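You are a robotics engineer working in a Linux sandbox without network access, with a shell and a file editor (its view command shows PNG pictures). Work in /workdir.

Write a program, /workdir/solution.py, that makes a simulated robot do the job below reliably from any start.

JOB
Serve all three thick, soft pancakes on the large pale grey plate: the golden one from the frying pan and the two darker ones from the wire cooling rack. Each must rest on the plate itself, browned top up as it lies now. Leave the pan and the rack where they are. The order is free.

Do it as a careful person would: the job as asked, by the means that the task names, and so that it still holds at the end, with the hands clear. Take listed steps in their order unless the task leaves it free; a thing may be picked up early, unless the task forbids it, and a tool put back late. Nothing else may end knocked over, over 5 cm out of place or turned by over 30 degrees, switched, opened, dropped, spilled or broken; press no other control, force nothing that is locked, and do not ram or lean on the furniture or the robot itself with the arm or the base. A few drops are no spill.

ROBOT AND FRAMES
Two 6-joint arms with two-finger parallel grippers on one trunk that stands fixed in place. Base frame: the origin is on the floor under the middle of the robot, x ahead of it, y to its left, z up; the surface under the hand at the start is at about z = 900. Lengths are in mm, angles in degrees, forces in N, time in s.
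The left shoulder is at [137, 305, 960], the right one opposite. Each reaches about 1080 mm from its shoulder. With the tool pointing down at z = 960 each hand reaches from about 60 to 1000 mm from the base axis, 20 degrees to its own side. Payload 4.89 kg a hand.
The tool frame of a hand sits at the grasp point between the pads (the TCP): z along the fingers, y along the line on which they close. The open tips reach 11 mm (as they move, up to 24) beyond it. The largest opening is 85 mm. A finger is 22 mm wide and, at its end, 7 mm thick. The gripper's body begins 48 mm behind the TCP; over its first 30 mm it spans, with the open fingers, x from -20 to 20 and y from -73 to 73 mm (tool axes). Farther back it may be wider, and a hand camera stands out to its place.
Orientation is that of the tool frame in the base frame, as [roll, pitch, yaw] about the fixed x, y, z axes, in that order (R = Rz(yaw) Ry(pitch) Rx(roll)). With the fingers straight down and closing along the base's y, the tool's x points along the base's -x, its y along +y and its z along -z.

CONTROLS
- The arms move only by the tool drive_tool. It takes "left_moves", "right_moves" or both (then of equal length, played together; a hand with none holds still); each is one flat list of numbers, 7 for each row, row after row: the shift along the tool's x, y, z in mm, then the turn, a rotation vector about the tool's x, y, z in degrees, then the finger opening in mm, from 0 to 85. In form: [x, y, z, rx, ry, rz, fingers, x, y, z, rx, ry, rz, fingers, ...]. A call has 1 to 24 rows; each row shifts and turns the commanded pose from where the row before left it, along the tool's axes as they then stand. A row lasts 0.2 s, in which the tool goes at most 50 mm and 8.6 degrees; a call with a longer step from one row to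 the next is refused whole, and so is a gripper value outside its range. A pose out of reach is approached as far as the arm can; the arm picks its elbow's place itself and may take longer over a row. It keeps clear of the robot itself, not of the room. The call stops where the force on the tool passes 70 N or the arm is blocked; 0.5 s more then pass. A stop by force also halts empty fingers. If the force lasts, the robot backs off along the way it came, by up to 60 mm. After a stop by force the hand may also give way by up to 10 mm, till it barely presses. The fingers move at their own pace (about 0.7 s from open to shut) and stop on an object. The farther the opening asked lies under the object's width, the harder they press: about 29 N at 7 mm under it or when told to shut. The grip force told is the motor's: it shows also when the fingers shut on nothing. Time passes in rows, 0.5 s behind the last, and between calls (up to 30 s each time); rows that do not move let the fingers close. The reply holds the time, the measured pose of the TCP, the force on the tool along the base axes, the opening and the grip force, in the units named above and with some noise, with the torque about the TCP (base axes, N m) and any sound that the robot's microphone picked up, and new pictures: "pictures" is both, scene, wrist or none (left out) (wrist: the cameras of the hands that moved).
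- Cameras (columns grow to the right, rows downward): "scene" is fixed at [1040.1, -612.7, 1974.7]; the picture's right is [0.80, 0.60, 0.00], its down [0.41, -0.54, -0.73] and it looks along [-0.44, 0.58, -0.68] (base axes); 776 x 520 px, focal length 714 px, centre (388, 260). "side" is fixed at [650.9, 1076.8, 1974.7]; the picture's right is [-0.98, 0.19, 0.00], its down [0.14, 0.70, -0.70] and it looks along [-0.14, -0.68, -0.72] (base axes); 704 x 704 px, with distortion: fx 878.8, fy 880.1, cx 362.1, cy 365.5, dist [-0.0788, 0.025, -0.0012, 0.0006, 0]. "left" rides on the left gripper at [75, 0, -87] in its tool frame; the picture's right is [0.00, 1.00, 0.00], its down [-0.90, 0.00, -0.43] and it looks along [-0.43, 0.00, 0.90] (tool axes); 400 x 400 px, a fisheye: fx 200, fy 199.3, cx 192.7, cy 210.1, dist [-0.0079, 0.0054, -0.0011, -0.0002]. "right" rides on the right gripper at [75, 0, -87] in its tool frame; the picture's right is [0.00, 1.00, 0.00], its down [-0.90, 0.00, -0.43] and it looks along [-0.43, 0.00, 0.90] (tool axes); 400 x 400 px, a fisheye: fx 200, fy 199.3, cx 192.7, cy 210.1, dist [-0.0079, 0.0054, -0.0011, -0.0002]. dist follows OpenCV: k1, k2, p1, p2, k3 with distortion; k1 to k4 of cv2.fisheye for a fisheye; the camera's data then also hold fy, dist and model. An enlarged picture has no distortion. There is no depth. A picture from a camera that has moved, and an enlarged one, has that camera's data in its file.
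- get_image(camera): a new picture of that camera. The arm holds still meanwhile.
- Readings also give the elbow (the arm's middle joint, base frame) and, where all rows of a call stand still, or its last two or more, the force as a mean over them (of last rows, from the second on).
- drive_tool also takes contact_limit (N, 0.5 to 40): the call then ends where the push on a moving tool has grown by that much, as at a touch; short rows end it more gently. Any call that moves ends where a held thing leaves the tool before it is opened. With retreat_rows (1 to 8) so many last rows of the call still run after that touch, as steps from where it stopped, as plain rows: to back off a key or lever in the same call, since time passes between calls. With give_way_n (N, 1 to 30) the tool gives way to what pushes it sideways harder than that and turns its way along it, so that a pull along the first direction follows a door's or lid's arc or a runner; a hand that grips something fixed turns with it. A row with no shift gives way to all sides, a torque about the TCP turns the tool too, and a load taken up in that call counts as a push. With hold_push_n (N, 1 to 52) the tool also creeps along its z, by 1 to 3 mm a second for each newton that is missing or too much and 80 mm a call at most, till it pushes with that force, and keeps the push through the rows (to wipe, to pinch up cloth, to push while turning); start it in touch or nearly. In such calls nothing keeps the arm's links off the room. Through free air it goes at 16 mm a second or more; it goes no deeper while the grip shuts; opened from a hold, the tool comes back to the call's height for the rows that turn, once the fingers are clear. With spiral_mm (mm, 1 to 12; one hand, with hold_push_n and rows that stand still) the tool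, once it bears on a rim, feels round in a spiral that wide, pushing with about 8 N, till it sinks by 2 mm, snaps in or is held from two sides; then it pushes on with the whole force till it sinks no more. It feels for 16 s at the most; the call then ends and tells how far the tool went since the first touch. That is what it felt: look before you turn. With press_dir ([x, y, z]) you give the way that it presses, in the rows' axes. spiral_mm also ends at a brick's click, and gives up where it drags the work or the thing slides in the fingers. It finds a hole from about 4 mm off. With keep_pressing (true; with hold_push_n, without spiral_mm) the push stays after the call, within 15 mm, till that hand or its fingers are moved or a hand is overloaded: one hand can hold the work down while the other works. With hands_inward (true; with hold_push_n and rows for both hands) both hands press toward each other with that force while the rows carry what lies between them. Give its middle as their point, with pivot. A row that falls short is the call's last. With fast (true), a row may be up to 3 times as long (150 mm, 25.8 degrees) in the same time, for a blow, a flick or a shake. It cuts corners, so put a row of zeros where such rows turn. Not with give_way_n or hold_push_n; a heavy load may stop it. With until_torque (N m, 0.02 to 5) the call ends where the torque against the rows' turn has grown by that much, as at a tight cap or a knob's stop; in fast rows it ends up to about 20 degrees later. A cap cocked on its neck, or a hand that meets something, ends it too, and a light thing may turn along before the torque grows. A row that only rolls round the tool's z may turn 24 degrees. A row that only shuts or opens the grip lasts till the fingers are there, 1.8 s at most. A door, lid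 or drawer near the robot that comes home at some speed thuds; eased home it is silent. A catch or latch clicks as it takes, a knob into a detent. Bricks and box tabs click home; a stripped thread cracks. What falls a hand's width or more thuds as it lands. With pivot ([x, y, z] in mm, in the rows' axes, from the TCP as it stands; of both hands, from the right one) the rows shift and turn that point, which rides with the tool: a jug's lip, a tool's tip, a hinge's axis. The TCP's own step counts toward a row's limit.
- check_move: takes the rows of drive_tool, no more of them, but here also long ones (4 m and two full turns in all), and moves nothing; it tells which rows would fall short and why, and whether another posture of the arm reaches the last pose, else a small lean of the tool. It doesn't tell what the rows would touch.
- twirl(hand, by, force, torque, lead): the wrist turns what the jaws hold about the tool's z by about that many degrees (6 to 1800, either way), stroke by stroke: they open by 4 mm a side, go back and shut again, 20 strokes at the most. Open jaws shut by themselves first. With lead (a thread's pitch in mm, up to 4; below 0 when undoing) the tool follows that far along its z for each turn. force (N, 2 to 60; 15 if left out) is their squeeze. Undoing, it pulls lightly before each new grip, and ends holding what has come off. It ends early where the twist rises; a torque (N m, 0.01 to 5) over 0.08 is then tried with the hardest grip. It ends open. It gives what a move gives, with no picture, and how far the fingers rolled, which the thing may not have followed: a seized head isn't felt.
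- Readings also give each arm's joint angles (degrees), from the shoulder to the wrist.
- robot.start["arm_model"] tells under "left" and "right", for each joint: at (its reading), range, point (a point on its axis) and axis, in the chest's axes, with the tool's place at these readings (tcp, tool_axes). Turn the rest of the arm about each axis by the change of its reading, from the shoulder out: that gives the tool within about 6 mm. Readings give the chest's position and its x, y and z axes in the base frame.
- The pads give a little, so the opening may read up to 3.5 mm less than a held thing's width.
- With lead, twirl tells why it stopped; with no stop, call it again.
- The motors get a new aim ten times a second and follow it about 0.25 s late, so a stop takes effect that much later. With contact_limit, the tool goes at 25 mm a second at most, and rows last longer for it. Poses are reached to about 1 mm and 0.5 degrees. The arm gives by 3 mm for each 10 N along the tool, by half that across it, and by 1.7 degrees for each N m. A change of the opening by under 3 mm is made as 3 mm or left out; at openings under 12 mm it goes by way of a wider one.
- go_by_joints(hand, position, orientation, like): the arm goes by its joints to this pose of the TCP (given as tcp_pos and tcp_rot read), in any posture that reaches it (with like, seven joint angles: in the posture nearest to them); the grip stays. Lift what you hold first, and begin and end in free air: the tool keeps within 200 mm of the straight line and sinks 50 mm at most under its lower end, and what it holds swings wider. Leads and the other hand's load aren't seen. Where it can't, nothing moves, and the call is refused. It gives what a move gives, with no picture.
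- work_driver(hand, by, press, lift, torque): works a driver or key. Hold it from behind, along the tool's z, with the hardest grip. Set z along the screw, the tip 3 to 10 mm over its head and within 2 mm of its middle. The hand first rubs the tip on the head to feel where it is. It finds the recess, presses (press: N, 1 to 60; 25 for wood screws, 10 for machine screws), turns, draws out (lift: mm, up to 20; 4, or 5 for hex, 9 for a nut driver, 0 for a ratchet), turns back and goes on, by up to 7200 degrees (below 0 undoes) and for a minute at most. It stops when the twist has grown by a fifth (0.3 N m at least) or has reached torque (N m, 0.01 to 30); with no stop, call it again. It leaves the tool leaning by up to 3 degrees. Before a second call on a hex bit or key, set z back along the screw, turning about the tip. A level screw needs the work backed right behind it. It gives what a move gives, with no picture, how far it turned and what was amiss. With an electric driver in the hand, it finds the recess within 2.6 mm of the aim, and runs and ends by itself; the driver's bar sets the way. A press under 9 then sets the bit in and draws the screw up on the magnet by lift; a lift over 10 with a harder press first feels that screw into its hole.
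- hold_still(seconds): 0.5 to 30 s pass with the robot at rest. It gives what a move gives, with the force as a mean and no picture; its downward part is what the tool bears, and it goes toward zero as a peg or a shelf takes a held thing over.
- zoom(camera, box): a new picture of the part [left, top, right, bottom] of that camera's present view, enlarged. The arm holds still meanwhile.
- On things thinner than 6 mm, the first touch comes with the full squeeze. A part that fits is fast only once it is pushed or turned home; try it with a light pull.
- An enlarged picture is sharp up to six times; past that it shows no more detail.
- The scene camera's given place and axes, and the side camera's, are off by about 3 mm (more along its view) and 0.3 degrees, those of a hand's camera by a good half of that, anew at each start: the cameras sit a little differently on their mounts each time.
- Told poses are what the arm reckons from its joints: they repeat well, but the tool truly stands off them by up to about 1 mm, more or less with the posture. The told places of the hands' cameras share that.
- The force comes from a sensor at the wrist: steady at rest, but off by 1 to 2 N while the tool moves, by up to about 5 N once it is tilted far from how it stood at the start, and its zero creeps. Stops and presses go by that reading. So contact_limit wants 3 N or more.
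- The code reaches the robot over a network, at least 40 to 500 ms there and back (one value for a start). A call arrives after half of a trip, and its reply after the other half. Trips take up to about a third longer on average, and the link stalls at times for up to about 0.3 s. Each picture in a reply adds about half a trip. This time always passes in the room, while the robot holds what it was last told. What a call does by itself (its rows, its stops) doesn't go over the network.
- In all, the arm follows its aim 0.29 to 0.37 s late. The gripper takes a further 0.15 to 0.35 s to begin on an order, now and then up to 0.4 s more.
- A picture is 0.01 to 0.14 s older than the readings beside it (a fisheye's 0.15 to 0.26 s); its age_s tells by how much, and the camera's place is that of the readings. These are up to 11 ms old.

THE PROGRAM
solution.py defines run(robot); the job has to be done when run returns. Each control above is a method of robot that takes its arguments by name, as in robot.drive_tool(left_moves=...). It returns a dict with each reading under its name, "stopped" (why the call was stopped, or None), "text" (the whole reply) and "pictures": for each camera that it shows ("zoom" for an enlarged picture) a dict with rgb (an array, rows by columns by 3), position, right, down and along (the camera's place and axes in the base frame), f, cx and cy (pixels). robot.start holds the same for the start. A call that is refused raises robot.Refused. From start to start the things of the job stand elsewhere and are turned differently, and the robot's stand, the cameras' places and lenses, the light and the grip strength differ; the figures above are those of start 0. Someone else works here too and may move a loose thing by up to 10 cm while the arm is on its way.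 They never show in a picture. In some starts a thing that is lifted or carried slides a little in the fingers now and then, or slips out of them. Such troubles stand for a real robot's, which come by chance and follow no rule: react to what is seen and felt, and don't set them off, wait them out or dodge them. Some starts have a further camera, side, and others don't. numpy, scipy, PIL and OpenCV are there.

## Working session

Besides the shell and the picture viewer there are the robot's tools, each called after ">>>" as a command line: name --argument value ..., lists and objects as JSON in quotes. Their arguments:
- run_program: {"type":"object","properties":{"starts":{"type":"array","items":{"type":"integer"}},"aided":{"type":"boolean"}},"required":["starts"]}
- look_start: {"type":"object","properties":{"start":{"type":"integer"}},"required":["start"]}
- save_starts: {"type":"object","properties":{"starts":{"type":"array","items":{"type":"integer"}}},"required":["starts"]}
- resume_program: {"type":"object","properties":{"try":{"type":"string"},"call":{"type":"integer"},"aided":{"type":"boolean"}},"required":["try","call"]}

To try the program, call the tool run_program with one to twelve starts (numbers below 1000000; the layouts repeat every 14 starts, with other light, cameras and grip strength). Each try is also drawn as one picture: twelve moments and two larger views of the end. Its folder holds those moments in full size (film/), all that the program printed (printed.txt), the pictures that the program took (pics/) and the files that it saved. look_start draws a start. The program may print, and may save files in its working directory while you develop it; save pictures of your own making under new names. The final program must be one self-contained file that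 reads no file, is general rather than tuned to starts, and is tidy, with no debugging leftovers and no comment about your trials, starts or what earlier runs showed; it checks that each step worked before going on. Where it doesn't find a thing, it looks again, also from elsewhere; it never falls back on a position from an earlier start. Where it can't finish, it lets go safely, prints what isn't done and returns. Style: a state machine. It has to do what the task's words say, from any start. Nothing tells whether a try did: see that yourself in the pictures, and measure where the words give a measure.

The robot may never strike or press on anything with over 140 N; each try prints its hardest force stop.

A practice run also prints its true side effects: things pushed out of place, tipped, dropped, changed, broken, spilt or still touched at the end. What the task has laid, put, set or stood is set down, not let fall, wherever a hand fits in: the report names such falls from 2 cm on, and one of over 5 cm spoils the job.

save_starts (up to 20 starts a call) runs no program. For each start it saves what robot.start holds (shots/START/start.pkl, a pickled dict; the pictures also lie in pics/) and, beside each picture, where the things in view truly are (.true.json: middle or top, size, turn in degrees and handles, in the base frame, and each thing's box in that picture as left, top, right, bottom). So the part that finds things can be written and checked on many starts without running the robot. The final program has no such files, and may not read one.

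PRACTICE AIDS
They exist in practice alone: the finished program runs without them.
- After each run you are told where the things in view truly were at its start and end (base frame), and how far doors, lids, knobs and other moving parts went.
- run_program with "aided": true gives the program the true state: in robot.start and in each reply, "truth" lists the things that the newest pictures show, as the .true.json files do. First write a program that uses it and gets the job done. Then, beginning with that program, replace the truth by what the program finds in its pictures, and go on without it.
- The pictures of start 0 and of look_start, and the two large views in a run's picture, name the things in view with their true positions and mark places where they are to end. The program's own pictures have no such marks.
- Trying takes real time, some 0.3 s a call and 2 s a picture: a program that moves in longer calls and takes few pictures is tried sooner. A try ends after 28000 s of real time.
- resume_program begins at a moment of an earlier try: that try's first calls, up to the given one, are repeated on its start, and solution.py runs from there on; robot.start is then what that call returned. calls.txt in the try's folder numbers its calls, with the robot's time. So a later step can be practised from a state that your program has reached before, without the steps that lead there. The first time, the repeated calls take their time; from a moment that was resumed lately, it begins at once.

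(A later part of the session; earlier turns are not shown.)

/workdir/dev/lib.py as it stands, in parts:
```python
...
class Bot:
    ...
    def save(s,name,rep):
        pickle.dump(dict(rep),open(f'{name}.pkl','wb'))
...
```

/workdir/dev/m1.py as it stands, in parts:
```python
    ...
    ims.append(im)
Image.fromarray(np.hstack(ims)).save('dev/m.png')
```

```bash
cd /workdir; cat > dev/vision.py <<'E'
"""Serve three soft pancakes on the plate.

The left hand takes each pancake across its narrowest width with a light
squeeze, carries it low and sets it on a free third of the plate.
Lengths are in mm, angles in degrees, forces in N, all in the base frame.
"""
from dataclasses import dataclass

import cv2
import numpy as np
from scipy.spatial.transform import Rotation

# The kitchen's things.
COUNTER_Z = 900.0
PLATE_RADIUS = 117.0
PLATE_RIM_Z = COUNTER_Z + 24.0
PLATE_FLOOR_Z = COUNTER_Z + 6.0
PAN_RIM_Z = COUNTER_Z + 92.0
PANCAKES = 3
PANCAKE_RADIUS = 45.0
PANCAKE_HEIGHT = 37.0
USUAL_TOP_Z = COUNTER_Z + 60.0
SERVED_TOP_Z = PLATE_FLOOR_Z + PANCAKE_HEIGHT + 2.0
WORK_CENTRE = np.array([620.0, 250.0])
WORK_HALF = np.array([450.0, 600.0])


# ---------------------------------------------------------------- geometry

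def unit(degrees):
    a = np.radians(degrees)
    return np.stack([np.cos(a), np.sin(a)], -1)


def bearing(v):
    return float(np.degrees(np.arctan2(v[1], v[0])))


def distance(a, b):
    return float(np.hypot(a[0] - b[0], a[1] - b[1]))


def wrap(degrees, about=0.0):
    return (degrees - about + 180.0) % 360.0 - 180.0 + about


def project(picture, points):
    """Pixel places of base-frame points, for any of the camera models."""
    d = np.asarray(points, float) - picture["position"]
    x, y, z = d @ picture["right"], d @ picture["down"], d @ picture["along"]
    if picture.get("model") == "fisheye":
        r = np.maximum(np.hypot(x, y), 1e-9)
        t = np.minimum(np.arctan2(r, z), 1.6)
        k1, k2, k3, k4 = picture["dist"]
        t = t * (1 + k1 * t**2 + k2 * t**4 + k3 * t**6 + k4 * t**8)
        a, b = x * t / r, y * t / r
    else:
        z = np.maximum(z, 1.0)
        a, b = x / z, y / z
        if "dist" in picture:
            k1, k2, p1, p2, k3 = picture["dist"]
            r2 = np.minimum(a * a + b * b, 1.0)
            gain = 1 + k1 * r2 + k2 * r2**2 + k3 * r2**3
            a, b = (a * gain + 2 * p1 * a * b + p2 * (r2 + 2 * a * a),
                    b * gain + p1 * (r2 + 2 * b * b) + 2 * p2 * a * b)
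    return np.stack([picture["f"] * a + picture["cx"],
                     picture.get("fy", picture["f"]) * b + picture["cy"]], -1)


class PlanView:
    """A picture redrawn on the level plane at height z; columns run along x, rows along y."""

    def __init__(self, picture, centre, half, z, step):
        self.origin, self.step = np.asarray(centre[:2], float) - half, step
        nx, ny = (np.ones(2) * 2 * half / step).astype(int) + 1
        xy = self.to_base(np.stack(np.meshgrid(np.arange(nx), np.arange(ny)), -1))
        pixels = project(picture, np.dstack([xy, np.full((ny, nx), z)])) - 0.5
        pixels = np.clip(pixels, -10, 1e4).astype(np.float32)
        self.rgb = cv2.remap(np.ascontiguousarray(picture["rgb"]), pixels, None, cv2.INTER_LINEAR)

    def to_base(self, cells):
        return self.origin + self.step * np.asarray(cells, float)

    def balanced(self):
        """The red, green and blue planes with the camera's colour cast taken out."""
        rgb = cv2.GaussianBlur(self.rgb.astype(np.float32), (0, 0), 0.8)
        high, low = rgb.max(2), rgb.min(2)
        grey = rgb[(high > 40) & (high < 245) & (high - low < 0.22 * high)]
        if len(grey) > 200:
            cast = np.median(grey / grey.mean(1, keepdims=True), 0)
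            rgb = rgb / np.clip(cast, 0.95, 1.05)
        return rgb.transpose(2, 0, 1)


# ------------------------------------------------------------------ vision

@dataclass
class Top:
    """A pancake's browned top as a camera at `eye` sees it on the plane at height z."""
    xy: np.ndarray
    z: float
    diameter: float
    edge: np.ndarray
    eye: np.ndarray

    def scale(self, z):
        return (self.eye[2] - z) / (self.eye[2] - self.z)

    def at(self, z):
        """Where it lies if it is at height z instead."""
        return self.eye[:2] + (self.xy - self.eye[:2]) * self.scale(z)


def find_tops(picture, centre=WORK_CENTRE, half=WORK_HALF, z=USUAL_TOP_Z, step=2.0):
    """Round, browned patches of a pancake's size, the nearest to `centre` first."""
    view = PlanView(picture, centre, half, z, step)
    red, green, blue = view.balanced()
    browning = (red - green) / (red + 10) * (green > 0.95 * blue) * (red > 45)
    tops = []
    for level in (0.2, 0.16, 0.26, 0.12, 0.33, 0.4):
        mask = (browning > level).astype(np.uint8)
        for contour in cv2.findContours(mask, cv2.RETR_LIST, cv2.CHAIN_APPROX_NONE)[0]:
            hull = cv2.convexHull(contour)
            m = cv2.moments(hull)
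            diameter = 2 * step * np.sqrt(m["m00"] / np.pi)
            if not 56 < diameter < 102:
                continue
            xy = view.to_base([m["m10"] / m["m00"], m["m01"] / m["m00"]])
            short, long = np.linalg.eigvalsh([[m["mu20"], m["mu11"]], [m["mu11"], m["mu02"]]])
            filled = -cv2.contourArea(contour, oriented=True) / m["m00"]
            if filled > 0.9 and short > 0.55 * long and all(distance(xy, t.xy) > 40 for t in tops):
                tops.append(Top(xy, z, diameter, view.to_base(hull[:, 0]), picture["position"]))
    return sorted(tops, key=lambda t: distance(t.xy, centre))


def top_height(first, second):
    """The height at which two sightings of a top agree best, and their gap there."""
    gap = first.at(first.z) - second.at(first.z)
    rate = first.at(first.z + 1) - second.at(first.z + 1) - gap
    rise = -float(gap @ rate) / max(float(rate @ rate), 1e-6)
    return first.z + rise, float(np.linalg.norm(gap + rise * rate))


def find_outline(picture, top, top_z):
    """The whole pancake's outline, pale sides included, in a picture from straight above."""
    z, half, step = top_z - 15.0, 70.0, 0.25
    view = PlanView(picture, top.at(z), half, z, step)
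    red, _, blue = view.balanced()
    edge = top.at(z) + (top.edge - top.xy) * top.scale(z)
    outside = np.ones(red.shape, np.uint8)
    cv2.fillConvexPoly(outside, np.round((edge - view.origin) / step).astype(np.int32), 0)
    away = cv2.distanceTransform(outside, cv2.DIST_L2, 5) * step
    ground = np.percentile(red[(away > 14) & (away < 20)], 75)
    side = np.percentile(red[(away > 0.5) & (away < 2.5)], 85)
    pale = red > max((ground + side) / 2, ground + 15)
    yellow = (red - blue > 0.25 * red) & (red > 0.4 * side)
    body = ((away < 0.5) | ((pale | yellow) & (away < 13))).astype(np.uint8)
    body = cv2.morphologyEx(body, cv2.MORPH_OPEN, cv2.getStructuringElement(cv2.MORPH_ELLIPSE, (81, 81)))
    contours = cv2.findContours(body, cv2.RETR_EXTERNAL, cv2.CHAIN_APPROX_NONE)[0]
    return view.to_base(max(contours, key=cv2.contourArea)[:, 0])


def find_plate(picture, centre=WORK_CENTRE, half=WORK_HALF):
    """The middle of the plate: a circle of its size with a smooth, pale band inside. Or None."""
    step = 1.5
    view = PlanView(picture, centre, half, PLATE_RIM_Z, step)
    light = view.balanced().min(0)
    gx = cv2.Sobel(light, cv2.CV_32F, 1, 0) / 8
    gy = cv2.Sobel(light, cv2.CV_32F, 0, 1) / 8
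    rows, cols = np.nonzero(cv2.Canny((8 * gx).astype(np.int16), (8 * gy).astype(np.int16), 16, 32, L2gradient=True))
    points = np.stack([cols, rows], 1).astype(float)
    normals = np.stack([gx[rows, cols], gy[rows, cols]], 1)
    normals /= np.linalg.norm(normals, axis=1, keepdims=True)

    smooth = cv2.blur(np.hypot(gx, gy), (3, 3)) < 0.022 * light
    glazed = smooth & (light > 0.5 * np.percentile(light, 99))
    points, normals = np.vstack([points, points]), np.vstack([normals, -normals])
    inner = np.clip(np.round(points + normals * 10 / step), 0, np.array(light.shape[::-1]) - 1).astype(int)
    keep = glazed[inner[:, 1], inner[:, 0]]
    points, normals = points[keep], normals[keep]

    radius = PLATE_RADIUS / step
    aims = points + radius * normals
    votes = np.histogram2d(aims[:, 0], aims[:, 1], [np.arange(n + 1) - 0.5 for n in light.shape[::-1]])[0]
    middle = np.array(np.unravel_index(cv2.GaussianBlur(votes, (0, 0), 3).argmax(), votes.shape), float)
    for slack in (7.0, 4.0, 2.5, 2.0):
        inward = middle - points
        reach = np.linalg.norm(inward, axis=1)
        rim = points[(abs(reach - radius) < slack / step) & ((inward * normals).sum(1) > 0.95 * reach)]
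        if len(rim) < 60:
            return None
        fit = np.linalg.lstsq(np.c_[2 * rim, np.ones(len(rim))], (rim**2).sum(1), rcond=None)[0]
        middle, radius = fit[:2], np.sqrt(fit[2] + fit[:2] @ fit[:2])
    sectors = np.unique(np.degrees(np.arctan2(*(rim - middle).T)) // 3)
    DBG[:] = [len(sectors) / 120, radius * step]  #DEV
    if len(sectors) < 0.4 * 120 or abs(radius * step - PLATE_RADIUS) > 7:
        return None
    return view.to_base(middle)
DBG = []  #DEV
E
cat > dev/t1.py <<'E'
import sys,pickle,json,glob,time; sys.path.insert(0,'dev')
from vision import *
for s in range(60):
    d=pickle.load(open(f'shots/{s}/start.pkl','rb'))
    T={t['name']:t for t in json.load(open(f'shots/{s}/pics/000_scene.true.json'))['things']}
    P={k[0]:(np.array(t['centre'][:2]),t['top_z']+4) for k,t in T.items() if 'pancake' in k}
    out=f'{s:2d}'
    for c,p in d['pictures'].items():
        t0=time.time(); tops=find_tops(p); got=''
        for t in tops:
            m=[k for k,(xy,z) in P.items() if distance(t.at(z),xy)<25]
            got+=m[0] if m else f'!{t.xy.round()}'
        pl=find_plate(p)
        out+=f' | {c} {got:4s}'+(f' -- ' if pl is None else f' {distance(pl,T["serving plate"]["centre"]):4.1f}')+f' {DBG[0]:.2f} {DBG[1]:.0f}'
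    print(out,f'{time.time()-t0:.2f}')
E
python dev/t1.py
```

```text
 0 | scene gls   3.5 0.91 115 | right ls    6.5 0.89 117 | left g     2.3 0.93 116 | side gls   6.1 0.74 115 0.17
 1 | scene lgs   1.9 0.93 116 | right ls    4.7 0.93 116 | left lg    2.4 0.96 116 | side lgs   4.6 0.92 115 0.18
 2 | scene lgs   4.8 0.93 116 | right lsg   3.4 0.85 116 | left g     2.3 0.83 115 | side lgs   7.5 0.76 115 0.18
 3 | scene l![485.  18.]g  8.6 0.83 114 | right ls    3.2 0.93 115 | left ls    1.3 0.87 117 | side lsg  10.5 0.82 115 0.17
 4 | scene lgs   3.0 0.95 115 | right ls![ 827. -225.]  4.9 0.85 116 | left ls    2.4 0.81 114 | side lgs   4.2 0.86 116 0.15
 5 | scene lgs   9.5 0.97 114 | right ls![ 775. -183.]  1.5 0.82 114 | left lg    1.9 0.93 116 | side lgs   1.7 0.93 115 0.17
 6 | scene lgs   5.7 0.94 115 | right ls    0.7 0.89 116 | left lgs   3.6 0.86 114 | side lgs   7.6 0.81 114 0.15
 7 | scene gls   4.2 0.96 115 | right ls    5.9 0.83 116 | left gls![1040.  172.]  0.9 0.65 116 | side gls   5.7 0.87 115 0.17
 8 | scene lsg   8.4 0.91 115 | right ls    1.8 0.93 115 | left lg    4.1 0.79 115 | side lsg   2.3 0.86 114 0.17
 9 | scene lsg   8.5 0.97 116 | right ls    9.4 0.84 118 | left ls    1.5 0.92 117 | side lsg   5.4 0.88 114 0.16
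10 | scene gls  11.7 0.88 117 | right ls    4.5 0.86 116 | left lgs   1.0 0.92 116 | side gl    7.9 0.88 114 0.17
11 | scene lsg   2.3 0.94 115 | right ls    1.4 0.84 114 | left lsg   2.9 0.82 117 | side lsg   3.4 0.88 115 0.16
12 | scene lgs   7.0 0.93 115 | right ls    3.8 0.90 115 | left lgs![1034.  213.]  2.1 0.93 116 | side gls   8.4 0.88 114 0.17
13 | scene lgs   7.1 0.92 116 | right ls    8.6 0.88 117 | left ls![1032.  264.]  2.7 0.93 116 | side lgs![1045.  273.]  3.5 0.85 116 0.17
14 | scene gls   6.6 0.98 115 | right ls    1.3 0.89 115 | left g     4.4 0.89 115 | side gls![1048.  161.]  7.4 0.51 114 0.17
15 | scene gls  13.5 0.93 114 | right ls    2.0 0.93 115 | left ls![1040.  222.]  1.1 0.88 116 | side lgs   0.8 0.64 115 0.17
16 | scene lgs   9.5 0.95 116 | right ls    2.7 0.86 114 | left sg    1.8 0.74 115 | side lgs![1048.  270.]  6.2 0.90 115 0.17
17 | scene lsg  12.2 0.91 115 | right ls    3.1 0.90 116 | left lsg   1.3 0.86 116 | side lsg   6.4 0.93 115 0.17
18 | scene lgs   2.5 0.98 115 | right ls    4.4 0.92 119 | left lgs   1.1 0.79 117 | side lgs   1.9 0.91 116 0.17
19 | scene lgs   2.9 0.82 115 | right ls    4.8 0.89 115 | left lgs   0.3 0.82 116 | side lgs   6.5 0.91 115 0.17
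20 | scene gls  12.1 0.94 115 | right ls    2.2 0.89 115 | left lgs![1036.  226.]  2.1 0.79 114 | side g     2.5 0.96 116 0.17
21 | scene gls   5.2 0.93 117 | right ls    7.0 0.93 117 | left l     1.8 0.93 116 | side gls![1044.  187.]  8.6 0.89 114 0.17
22 | scene lsg   8.7 0.92 114 | right ls    4.0 0.93 115 | left lg    4.1 0.87 115 | side lsg   8.8 0.82 115 0.18
23 | scene lgs  15.8 0.98 116 | right ls    1.3 0.69 116 | left l     2.6 0.95 116 | side lsg   5.0 0.76 116 0.16
24 | scene gls   6.7 0.93 116 | right ls    5.0 0.93 116 | left lgs   2.8 0.88 117 | side lgs   3.9 0.93 116 0.17
25 | scene lsg   2.6 0.95 116 | right ls    5.5 0.85 117 | left ls    2.6 0.89 117 | side lsg   2.9 0.83 114 0.17
26 | scene lgs  10.3 0.97 115 | right ls    2.9 0.93 116 | left lg![1043.  215.]  1.2 0.82 116 | side gls   3.4 0.91 114 0.17
27 | scene ls    4.9 0.86 116 | right ls    4.0 0.95 117 | left ls![ 893. -329.]  2.1 0.82 115 | side ls    7.8 0.75 116 0.17
28 | scene gls   7.6 0.93 114 | right ls    5.5 0.68 116 | left g     1.8 0.83 116 | side gls   7.9 0.81 113 0.16
29 | scene gls   3.5 0.91 115 | right ls    5.5 0.92 116 | left lgs   3.4 0.90 116 | side lg![429. -33.] 11.9 0.93 113 0.17
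30 | scene lgs   5.8 0.93 116 | right ls    4.4 0.91 116 | left lg    4.1 0.93 116 | side lgs   4.5 0.54 115 0.17
31 | scene lsg  16.4 0.89 118 | right ls    4.4 0.91 117 | left lg    2.8 0.98 115 | side lsg   9.7 0.80 114 0.18
32 | scene ls    6.3 0.91 114 | right ls![ 928. -197.]  4.3 0.85 116 | left ls    5.7 0.92 116 | side lgs   1.5 0.93 117 0.18
33 | scene lgs   3.2 0.95 116 | right ls    2.0 0.88 115 | left lgs   4.3 0.90 116 | side lgs   4.5 0.76 114 0.17
34 | scene lgs  12.1 0.92 115 | right ls    2.9 0.86 116 | left lg    3.0 0.74 116 | side lgs   8.4 0.72 116 0.18
35 | scene gls  13.4 0.95 116 | right ls    4.1 0.76 115 | left gl    2.6 0.90 116 | side gls![1041.  192.]  5.7 0.79 116 0.17
36 | scene lsg   0.2 0.86 115 | right ls![ 874. -100.]  6.3 0.82 114 | left s     4.0 0.71 116 | side lsg   0.6 0.88 115 0.18
37 | scene lsg   4.1 0.97 115 | right ls    7.9 0.92 116 | left lsg   2.0 0.68 116 | side lsg   3.5 0.89 115 0.17
38 | scene lgs   8.2 0.98 117 | right ls    1.3 0.93 114 | left g     1.0 0.88 115 | side lgs   2.3 0.74 116 0.17
39 | scene lsg   9.3 0.85 115 | right ls    2.7 0.89 115 | left lsg   0.8 0.84 117 | side lsg   5.1 0.90 116 0.18
40 | scene lgs   5.8 0.91 116 | right ls    1.3 0.77 115 | left lgs![1039.  221.]  3.4 0.88 114 | side lgs   4.8 0.84 114 0.18
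41 | scene lgs   9.4 0.89 114 | right ls![836. -99.]  8.1 0.82 117 | left lsg   3.3 0.86 114 | side lsg![1041.  286.]  6.0 0.74 115 0.18
42 | scene gls   1.2 0.93 116 | right ls    5.2 0.95 116 | left gls   3.3 0.84 116 | side gls   6.6 0.82 114 0.17
43 | scene lgs   8.5 0.93 116 | right ls    8.2 0.91 117 | left lgs   2.1 0.96 116 | side lgs![1049.  215.]  3.6 0.74 116 0.17
44 | scene lgs   4.1 0.95 115 | right ls    3.1 0.89 115 | left lsg   3.3 0.87 115 | side lgs   1.9 0.88 115 0.17
45 | scene lsg  10.0 0.96 117 | right ls    6.2 0.70 116 | left sg    4.2 0.66 115 | side lsg   3.8 0.90 115 0.17
46 | scene lgs  10.6 0.85 114 | right ls    3.3 0.87 116 | left lgs   4.6 0.85 117 | side lgs   6.9 0.95 115 0.17
47 | scene lgs   4.2 0.95 116 | right lgs   1.6 0.88 115 | left lgs   1.2 0.92 117 | side lg    8.1 0.95 114 0.16
48 | scene lgs   8.9 0.95 116 | right ls![ 736. -173.]  4.7 0.88 116 | left lg    1.1 0.96 116 | side lgs   3.1 0.81 115 0.18
49 | scene gls   1.9 0.95 116 | right ls    1.8 0.91 115 | left gls   1.5 0.93 115 | side gls   8.8 0.89 116 0.17
50 | scene lsg   2.9 0.97 116 | right ls![ 781. -135.]  3.5 0.83 116 | left lsg   1.1 0.78 115 | side lsg   2.9 0.89 115 0.17
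51 | scene lsg   3.2 0.97 116 | right ls    2.9 0.83 115 | left lsg   2.0 0.93 116 | side lsg   5.0 0.83 115 0.16
52 | scene gls   6.7 0.93 116 | right ls    2.9 0.91 115 | left lgs   4.4 0.93 116 | side gls![1037.  235.]  6.8 0.82 116 0.17
53 | scene lsg   6.4 0.95 115 | right ls    3.1 0.73 115 | left lg    0.4 0.97 116 | side lsg   3.3 0.96 115 0.18
54 | scene lgs   9.7 0.93 118 | right ls    2.4 0.87 115 | left ls    3.5 0.88 115 | side lgs![1046.  235.]  4.7 0.88 114 0.18
55 | scene ls    7.8 0.90 115 | right ls![ 738. -127.]  4.8 0.82 116 | left lg    0.8 0.93 117 | side lg    3.6 0.85 114 0.17
56 | scene gls   2.6 0.93 116 | right ls    0.3 0.92 115 | left gls   3.8 0.94 116 | side gls![1041.  190.]![ 586. -182.]  5.2 0.90 115 0.18
57 | scene gls   5.4 0.89 116 | right ls![ 833. -140.]  0.7 0.96 116 | left lg    5.4 0.85 115 | side s     6.3 0.66 116 0.18
58 | scene lsg   2.1 0.94 116 | right lgs   1.9 0.80 115 | left lg![1039.  276.]  2.5 0.91 114 | side lg    9.4 0.89 114 0.17
59 | scene lsg   5.5 0.93 116 | right ls    0.8 0.82 115 | left lg    2.4 0.93 116 | side lg    6.2 0.93 114 0.17
```

```bash
cd /workdir; cat > dev/t2.py <<'E'
import sys,pickle,json,glob,time; sys.path.insert(0,'dev')
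from vision import *
from PIL import Image
L=[(27,'scene','g'),(32,'scene','g'),(55,'scene','g'),(27,'side','g'),(20,'side','s'),(57,'side','g'),(57,'side','l'),(3,'scene','s'),(10,'side','s'),(29,'side','s'),(4,'right',(827,-225)),(7,'left',(1040,172)),(13,'side',(1045,273)),(56,'side',(586,-182)),(48,'right',(736,-173)),(27,'left',(893,-329))]
ims=[]
for s,c,k in L:
    p=pickle.load(open(f'shots/{s}/start.pkl','rb'))['pictures'][c]
    if isinstance(k,str): k=[t['centre'] for t in json.load(open(f'shots/{s}/pics/000_scene.true.json'))['things'] if 'pancake' in t['name'] and t['name'][0]==k][0]
    v=PlanView(p,k,100,960,1.0); r,g,b=v.balanced()
    br=np.clip((r-g)/(r+10)*600,0,255).astype(np.uint8)
    im=np.hstack([v.rgb,cv2.applyColorMap(br,cv2.COLORMAP_JET)[...,::-1]]).copy(); cv2.putText(im,f'{s} {c}',(3,12),0,.5,(0,255,0),1); ims.append(im)
Image.fromarray(np.vstack([np.hstack(ims[i:i+4]) for i in range(0,16,4)])).save('dev/m.png')
ims=[]
for s in range(60):
    ims.append(cv2.resize(pickle.load(open(f'shots/{s}/start.pkl','rb'))['pictures']['left']['rgb'],(170,170),interpolation=cv2.INTER_AREA))
Image.fromarray(np.vstack([np.hstack(ims[i:i+10]) for i in range(0,60,10)])).save('dev/m2.png')
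print([(round(p['f']),round(p['cx']),round(p['cy'])) for p in (pickle.load(open(f'shots/{s}/start.pkl','rb'))['pictures']['left'] for s in range(12))])
E
python dev/t2.py
```

```text
[(200, 193, 210), (200, 193, 210), (200, 193, 210), (200, 193, 210), (200, 193, 210), (200, 193, 210), (200, 193, 210), (200, 193, 210), (200, 193, 210), (200, 193, 210), (200, 193, 210), (200, 193, 210)]
```

View /workdir/dev/m.png

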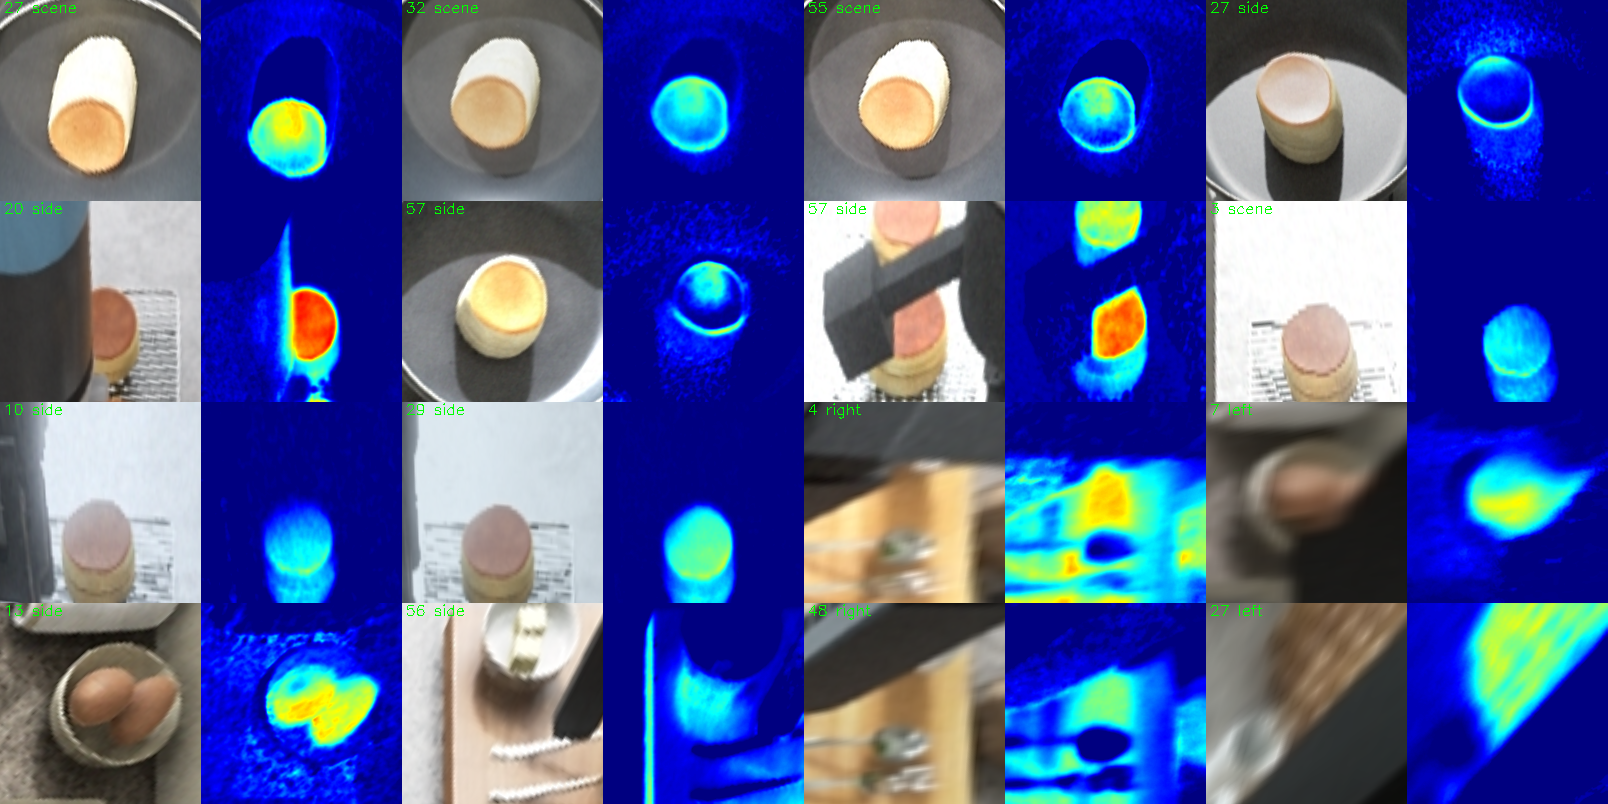

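View /workdir/dev/m2.png

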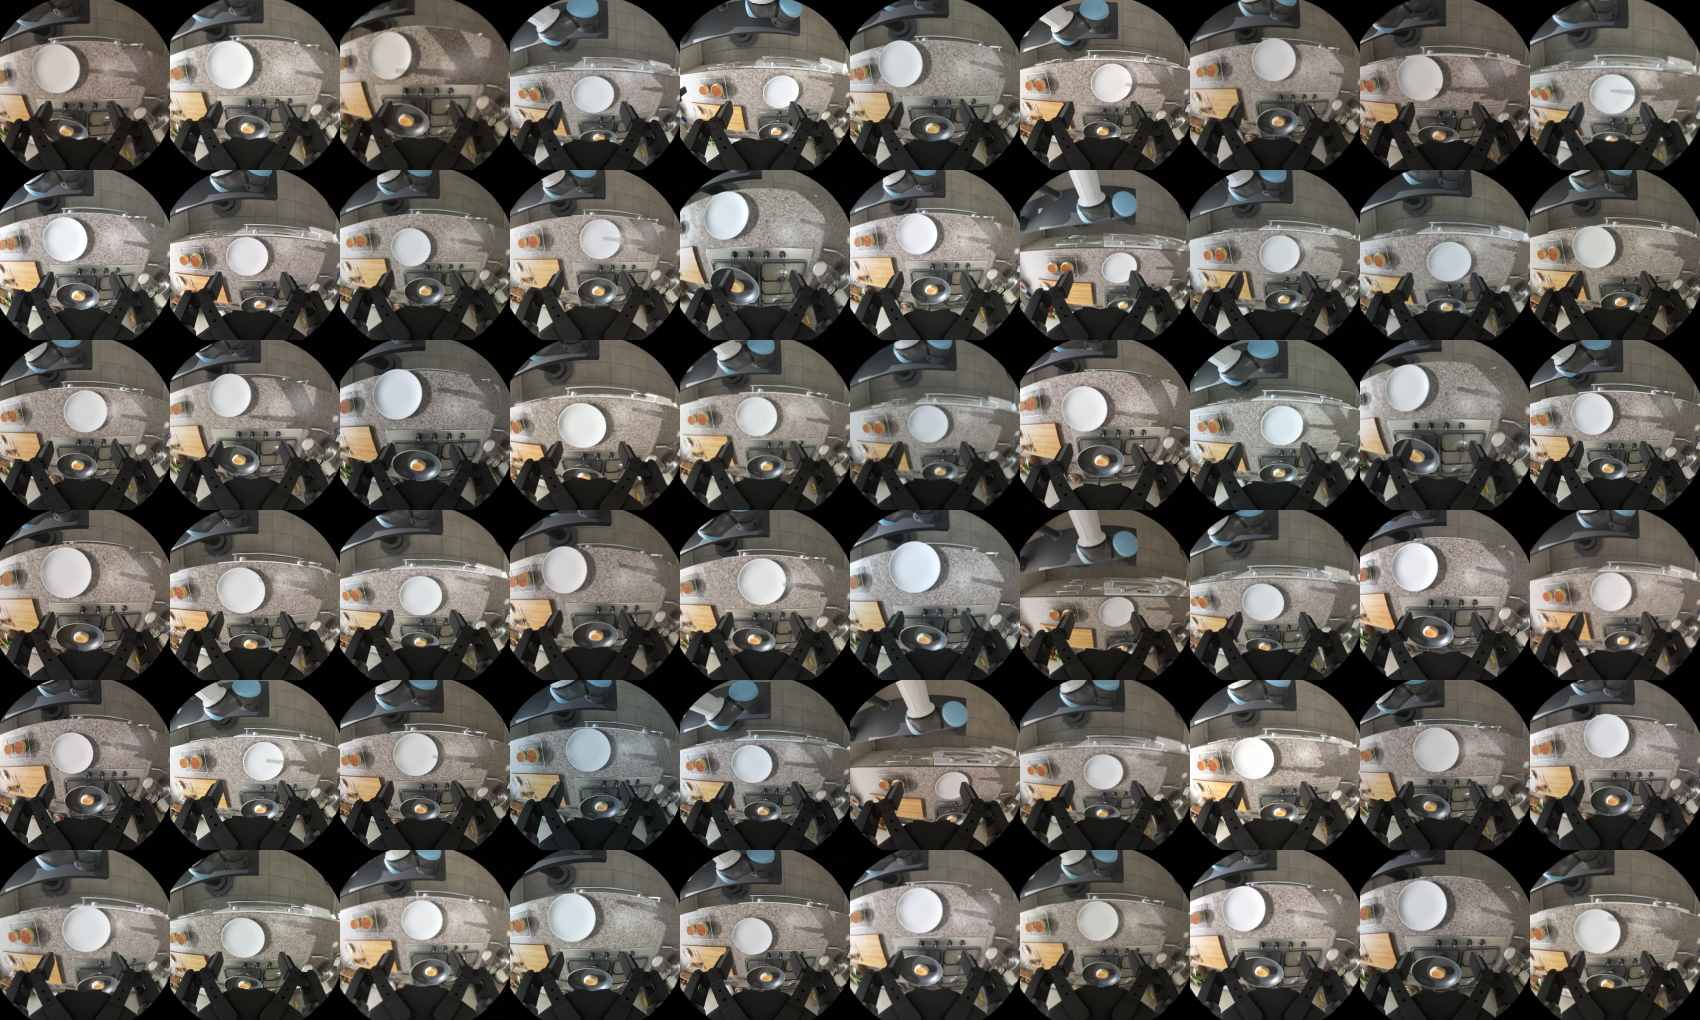

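```bash
cd /workdir; cat > dev/t3.py <<'E'
import sys,pickle,json,glob,time; sys.path.insert(0,'dev')
from vision import *
for s,c in((27,(799,509)),(32,(899,409)),(55,(799,509))):
    p=pickle.load(open(f'shots/{s}/start.pkl','rb'))['pictures']['scene']
    print(s,[(t.xy.round(),round(t.diameter)) for t in find_tops(p,np.array(c),100.)])
    v=PlanView(p,WORK_CENTRE,WORK_HALF,960,2.); r,g,b=v.balanced()
    i,j=((np.array(c)+[-10,30]-v.origin)/2).astype(int)
    print(v.rgb[j,i],r[j,i],g[j,i],b[j,i], ((r-g)/(r+10))[j,i-22:i+22:2].round(2))
# pan rim height
for f in ('runs/007_start4/a2.pkl',):
    p=pickle.load(open(f,'rb'))['pictures']['left']
    g=cv2.GaussianBlur(p['rgb'].min(2).astype(np.float32),(0,0),.7); best=[]
    for z in np.arange(975,1005,1.):
        for dx in range(-6,7):
            for dy in range(-6,7):
                P=np.c_[np.array([900+dx,399+dy])+139.5*unit(np.arange(-20,200,4)),np.full(55,z)]
                u=(project(p,P)-.5).astype(np.float32)
                best.append((cv2.remap(g,u[None],None,cv2.INTER_LINEAR).mean(),z,dx,dy))
    print(sorted(best)[-3:])
E
python dev/t3.py
```

```text
27 [(array([788., 546.]), 77)]
[236 168 101] 224.20428 167.66507 106.21371 [0.01 0.07 0.17 0.17 0.16 0.17 0.19 0.22 0.23 0.24 0.24 0.24 0.25 0.25
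 0.24 0.2  0.18 0.16 0.18 0.21 0.08 0.01]
32 [(array([888., 423.]), 74)]
[219 194 150] 210.07625 191.83302 156.92963 [-0.03 -0.01  0.04  0.09  0.1   0.09  0.08  0.08  0.09  0.09  0.09  0.08
  0.08  0.08  0.08  0.08  0.08  0.09  0.12  0.14  0.07  0.01]
55 []
[251 213 147] 239.83673 216.51305 157.00703 [-0.02 -0.01 -0.01  0.02  0.07  0.08  0.08  0.07  0.07  0.08  0.08  0.09
  0.08  0.07  0.07  0.07  0.08  0.06  0.07  0.09  0.14  0.13]
[(np.float32(181.67818), np.float64(985.0), -2, -1), (np.float32(181.93092), np.float64(985.0), -1, -1), (np.float32(188.67255), np.float64(984.0), -1, 0)]
```

```bash
cd /workdir; python - <<'E'
s=open('dev/vision.py').read()
a=s.index('    def balanced(self):'); b=s.index('# ------------------------------------------------------------------ vision')
s=s[:a]+'''    def to_cells(self, xy):
        return (np.asarray(xy, float) - self.origin) / self.step

    def colours(self):
        """The red, green and blue planes, with the grain smoothed away."""
        return cv2.GaussianBlur(self.rgb.astype(np.float32), (0, 0), 0.8).transpose(2, 0, 1)


def sample(plane, cells):
    return cv2.remap(plane, np.float32(cells)[None], None, cv2.INTER_LINEAR)[0]


'''+s[b:]
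s=s.replace('view.balanced()','view.colours()')
a=s.index('def find_tops'); b=s.index('def top_height')
s=s[:a]+'''def find_tops(picture, centre=WORK_CENTRE, half=WORK_HALF, z=USUAL_TOP_Z, step=2.0):
    """Round, browned patches of a pancake's size with a paler edge; the nearest to `centre` first."""
    view = PlanView(picture, centre, half, z, step)
    red, green, blue = view.colours()
    browning = (red - 0.8 * green - 0.2 * blue) / (red + 10) * np.clip(red / 30 - 0.8, 0, 1)
    found = []
    for level in np.arange(0.10, 0.46, 0.025):
        mask = (browning > level).astype(np.uint8)
        for contour in cv2.findContours(mask, cv2.RETR_LIST, cv2.CHAIN_APPROX_NONE)[0]:
            if not 140 < len(contour) * step < 500:
                continue
            m = cv2.moments(cv2.convexHull(contour))
            diameter = 2 * step * np.sqrt(m["m00"] / np.pi)
            if not 56 < diameter < 102 or cv2.contourArea(contour) < 0.93 * m["m00"]:
                continue
            short, long = np.linalg.eigvalsh([[m["mu20"], m["mu11"]], [m["mu11"], m["mu02"]]])
            middle = np.array([m["m10"], m["m01"]]) / m["m00"]
            spokes = contour[:, 0] - middle
            inner, outer = (sample(browning, middle + k * spokes) for k in (0.92, 1.08))
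            contrast = np.percentile(inner - outer, 25)
            if short > 0.55 * long and contrast > 0.25 * np.median(inner):
                top = Top(view.to_base(middle), z, diameter, view.to_base(contour[:, 0]), picture["position"])
                found.append((contrast, top))
    tops = []
    for _, top in sorted(found, key=lambda f: -f[0]):
        if all(distance(top.xy, other.xy) > 40 for other in tops):
            tops.append(top)
    return sorted(tops, key=lambda top: distance(top.xy, centre))


'''+s[b:]
s=s.replace("cv2.fillConvexPoly(outside, np.round((edge - view.origin) / step).astype(np.int32), 0)","cv2.fillConvexPoly(outside, cv2.convexHull(np.int32(np.round(view.to_cells(edge)))), 0)")
s=s.replace('PLATE_RADIUS = 117.0','PLATE_RADIUS = 115.5').replace('COUNTER_Z + 92.0','COUNTER_Z + 87.0')
open('dev/vision.py','w').write(s)
E
python dev/t1.py | sed -E 's/ [01]\.[0-9]+ 11[0-9]//g'
```

```text
 0 | scene gls   3.4 | right ls    6.3 | left g     1.9 | side gls   6.4 0.09
 1 | scene lgs   1.9 | right lgs   4.8 | left g     2.3 | side lgs   4.7 0.10
 2 | scene lgs   4.9 | right lsg   3.5 | left ![432. 155.]g  2.2 | side lgs   7.5 0.10
 3 | scene lg   10.0 | right ls    3.3 | left lsg   1.3 | side lsg  10.4 0.09
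 4 | scene lgs   3.2 | right ls    4.8 | left lgs   2.1 | side lgs   6.5 0.09
 5 | scene lgs   9.4 | right ls    1.6 | left lg    3.7 | side lgs   1.8 0.09
 6 | scene lgs   5.7 | right ls    1.1 | left lg    3.7 | side lgs   7.8 0.09
 7 | scene gls   4.2 | right ls    6.0 | left gl![1037.  165.]  4.1 | side gls   5.7 0.10
 8 | scene lsg   8.1 | right ls    1.7 | left lg    2.4 | side lsg   2.2 0.09
 9 | scene lsg   8.6 | right ls    9.5 | left ls    2.2 | side lsg   5.4 0.09
10 | scene gls  11.6 | right ls    4.4 | left lg    0.8 | side gl    8.1 0.10
11 | scene lsg   2.4 | right ls    1.3 | left lsg   2.9 | side lsg   4.4 0.10
12 | scene lgs   6.9 | right ls    4.2 | left lg![1034.  210.]  1.7 | side gl    7.9 0.09
13 | scene lgs   7.1 | right ls    8.6 | left lsg![1032.  259.]  2.6 | side lgs   3.9 0.10
14 | scene gls   6.5 | right ls    1.2 | left g     4.3 | side gls![1047.  161.]  7.4 0.10
15 | scene gls  13.4 | right ls    2.1 | left lg![1040.  219.]  1.6 | side lgs   0.8 0.10
16 | scene lgs   9.5 | right ls    2.4 | left sg    1.8 | side lgs   6.1 0.10
17 | scene lsg  12.3 | right ls    3.0 | left lsg   1.7 | side lsg   6.5 0.10
18 | scene lgs   2.4 | right ls    4.6 | left lgs   1.1 | side lgs   2.3 0.09
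19 | scene lgs   3.3 | right ls    4.9 | left lgs   0.7 | side lgs   6.5 0.09
20 | scene gls  12.0 | right ls    2.2 | left lg![1034.  223.]  2.2 | side g     2.8 0.09
21 | scene gls   5.2 | right ls    7.0 | left g     1.9 | side gls![1044.  187.]  9.5 0.09
22 | scene lsg   9.0 | right ls    4.0 | left lg    5.5 | side lsg   8.9 0.09
23 | scene lgs  15.9 | right ls    1.9 | left l![905. 465.]  1.8 | side g     8.7 0.09
24 | scene gls   6.6 | right ls    5.0 | left lgs   2.3 | side lgs   6.9 0.09
25 | scene lsg   2.7 | right ls    4.8 | left lsg   2.9 | side lsg   3.0 0.09
26 | scene lgs  10.2 | right ls    2.9 | left lg![1042.  215.]  1.1 | side gl    3.5 0.09
27 | scene lgs   4.9 | right ls    3.9 | left lsg   2.4 | side l    11.5 0.10
28 | scene gls   7.4 | right ls    4.2 | left g     3.1 | side gls   8.0 0.09
29 | scene gls   3.4 | right ls    5.6 | left lgs   3.1 | side lg   12.0 0.09
30 | scene lgs   5.8 | right ls    4.1 | left lg    5.0 | side lgs   4.6 0.09
31 | scene lsg  16.5 | right ls    4.3 | left lg    2.9 | side lg   10.3 0.09
32 | scene lgs   6.1 | right ls    4.3 | left lgs   5.6 | side lgs   1.9 0.09
33 | scene lgs   3.1 | right ls    2.0 | left lg    3.4 | side lgs   4.6 0.09
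34 | scene lgs  12.6 | right ls    2.9 | left lg    4.8 | side lgs  11.7 0.09
35 | scene gls  13.4 | right ls    2.8 | left gl    4.6 | side gls![1041.  190.]  7.7 0.09
36 | scene lsg   0.3 | right ls    5.7 | left s     2.6 | side lsg   0.5 0.09
37 | scene lsg   4.1 | right ls    8.1 | left lg    2.1 | side lsg   2.9 0.09
38 | scene lgs   8.4 | right ls    1.1 | left ![431.  78.]g  1.3 | side lgs   5.9 0.09
39 | scene l![539. -39.]g 11.9 | right ls    2.8 | left lsg   1.0 | side lsg   5.5 0.09
40 | scene lgs   5.8 | right ls    0.9 | left lg    3.6 | side lgs   5.1 0.09
41 | scene lgs   9.4 | right ls    8.2 | left lsg   2.9 | side lsg![1040.  286.]  7.0 0.10
42 | scene gls   1.2 | right ls    4.9 | left gls   2.1 | side gls   6.6 0.09
43 | scene lgs   8.5 | right ls    8.2 | left lgs   2.1 | side lgs   4.5 0.10
44 | scene lgs   4.1 | right ls    3.4 | left lsg   3.8 | side lgs   3.4 0.09
45 | scene lsg   9.9 | right ls    4.3 | left s     4.3 | side lg    5.3 0.10
46 | scene lgs  10.9 | right ls    3.2 | left lgs   4.6 | side lgs   6.7 0.10
47 | scene lgs   4.2 | right ls    1.5 | left lgs   1.5 | side g     8.1 0.10
48 | scene lgs   8.9 | right ls    4.7 | left g     1.6 | side lgs   3.6 0.10
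49 | scene gls   2.0 | right ls    2.1 | left gl    1.5 | side gls   8.5 0.11
50 | scene lsg   2.9 | right ls    3.6 | left lsg   2.0 | side lsg   2.8 0.10
51 | scene lsg   3.3 | right ls    3.3 | left lg    1.5 | side lsg   5.1 0.09
52 | scene gls   6.6 | right ls    2.7 | left lgs   4.4 | side gls![1036.  234.]  7.3 0.10
53 | scene lsg   6.2 | right ls    4.5 | left lg    2.4 | side lsg   3.3 0.10
54 | scene lgs   9.4 | right ls    2.6 | left lgs   3.5 | side lgs   4.2 0.10
55 | scene lgs   7.9 | right ls    4.8 | left g     3.2 | side lg    3.7 0.09
56 | scene gls   2.6 | right ls    0.4 | left gl    3.7 | side gls![1040.  188.]  5.6 0.10
57 | scene gls   5.4 | right ls    0.8 | left g     9.1 | side s     9.0 0.09
58 | scene lsg   2.2 | right lgs![1035.  231.]  2.1 | left lg![1038.  272.]  2.5 | side g     9.5 0.09
59 | scene lsg   5.4 | right ls    0.7 | left lg    2.5 | side lg    6.1 0.09
```

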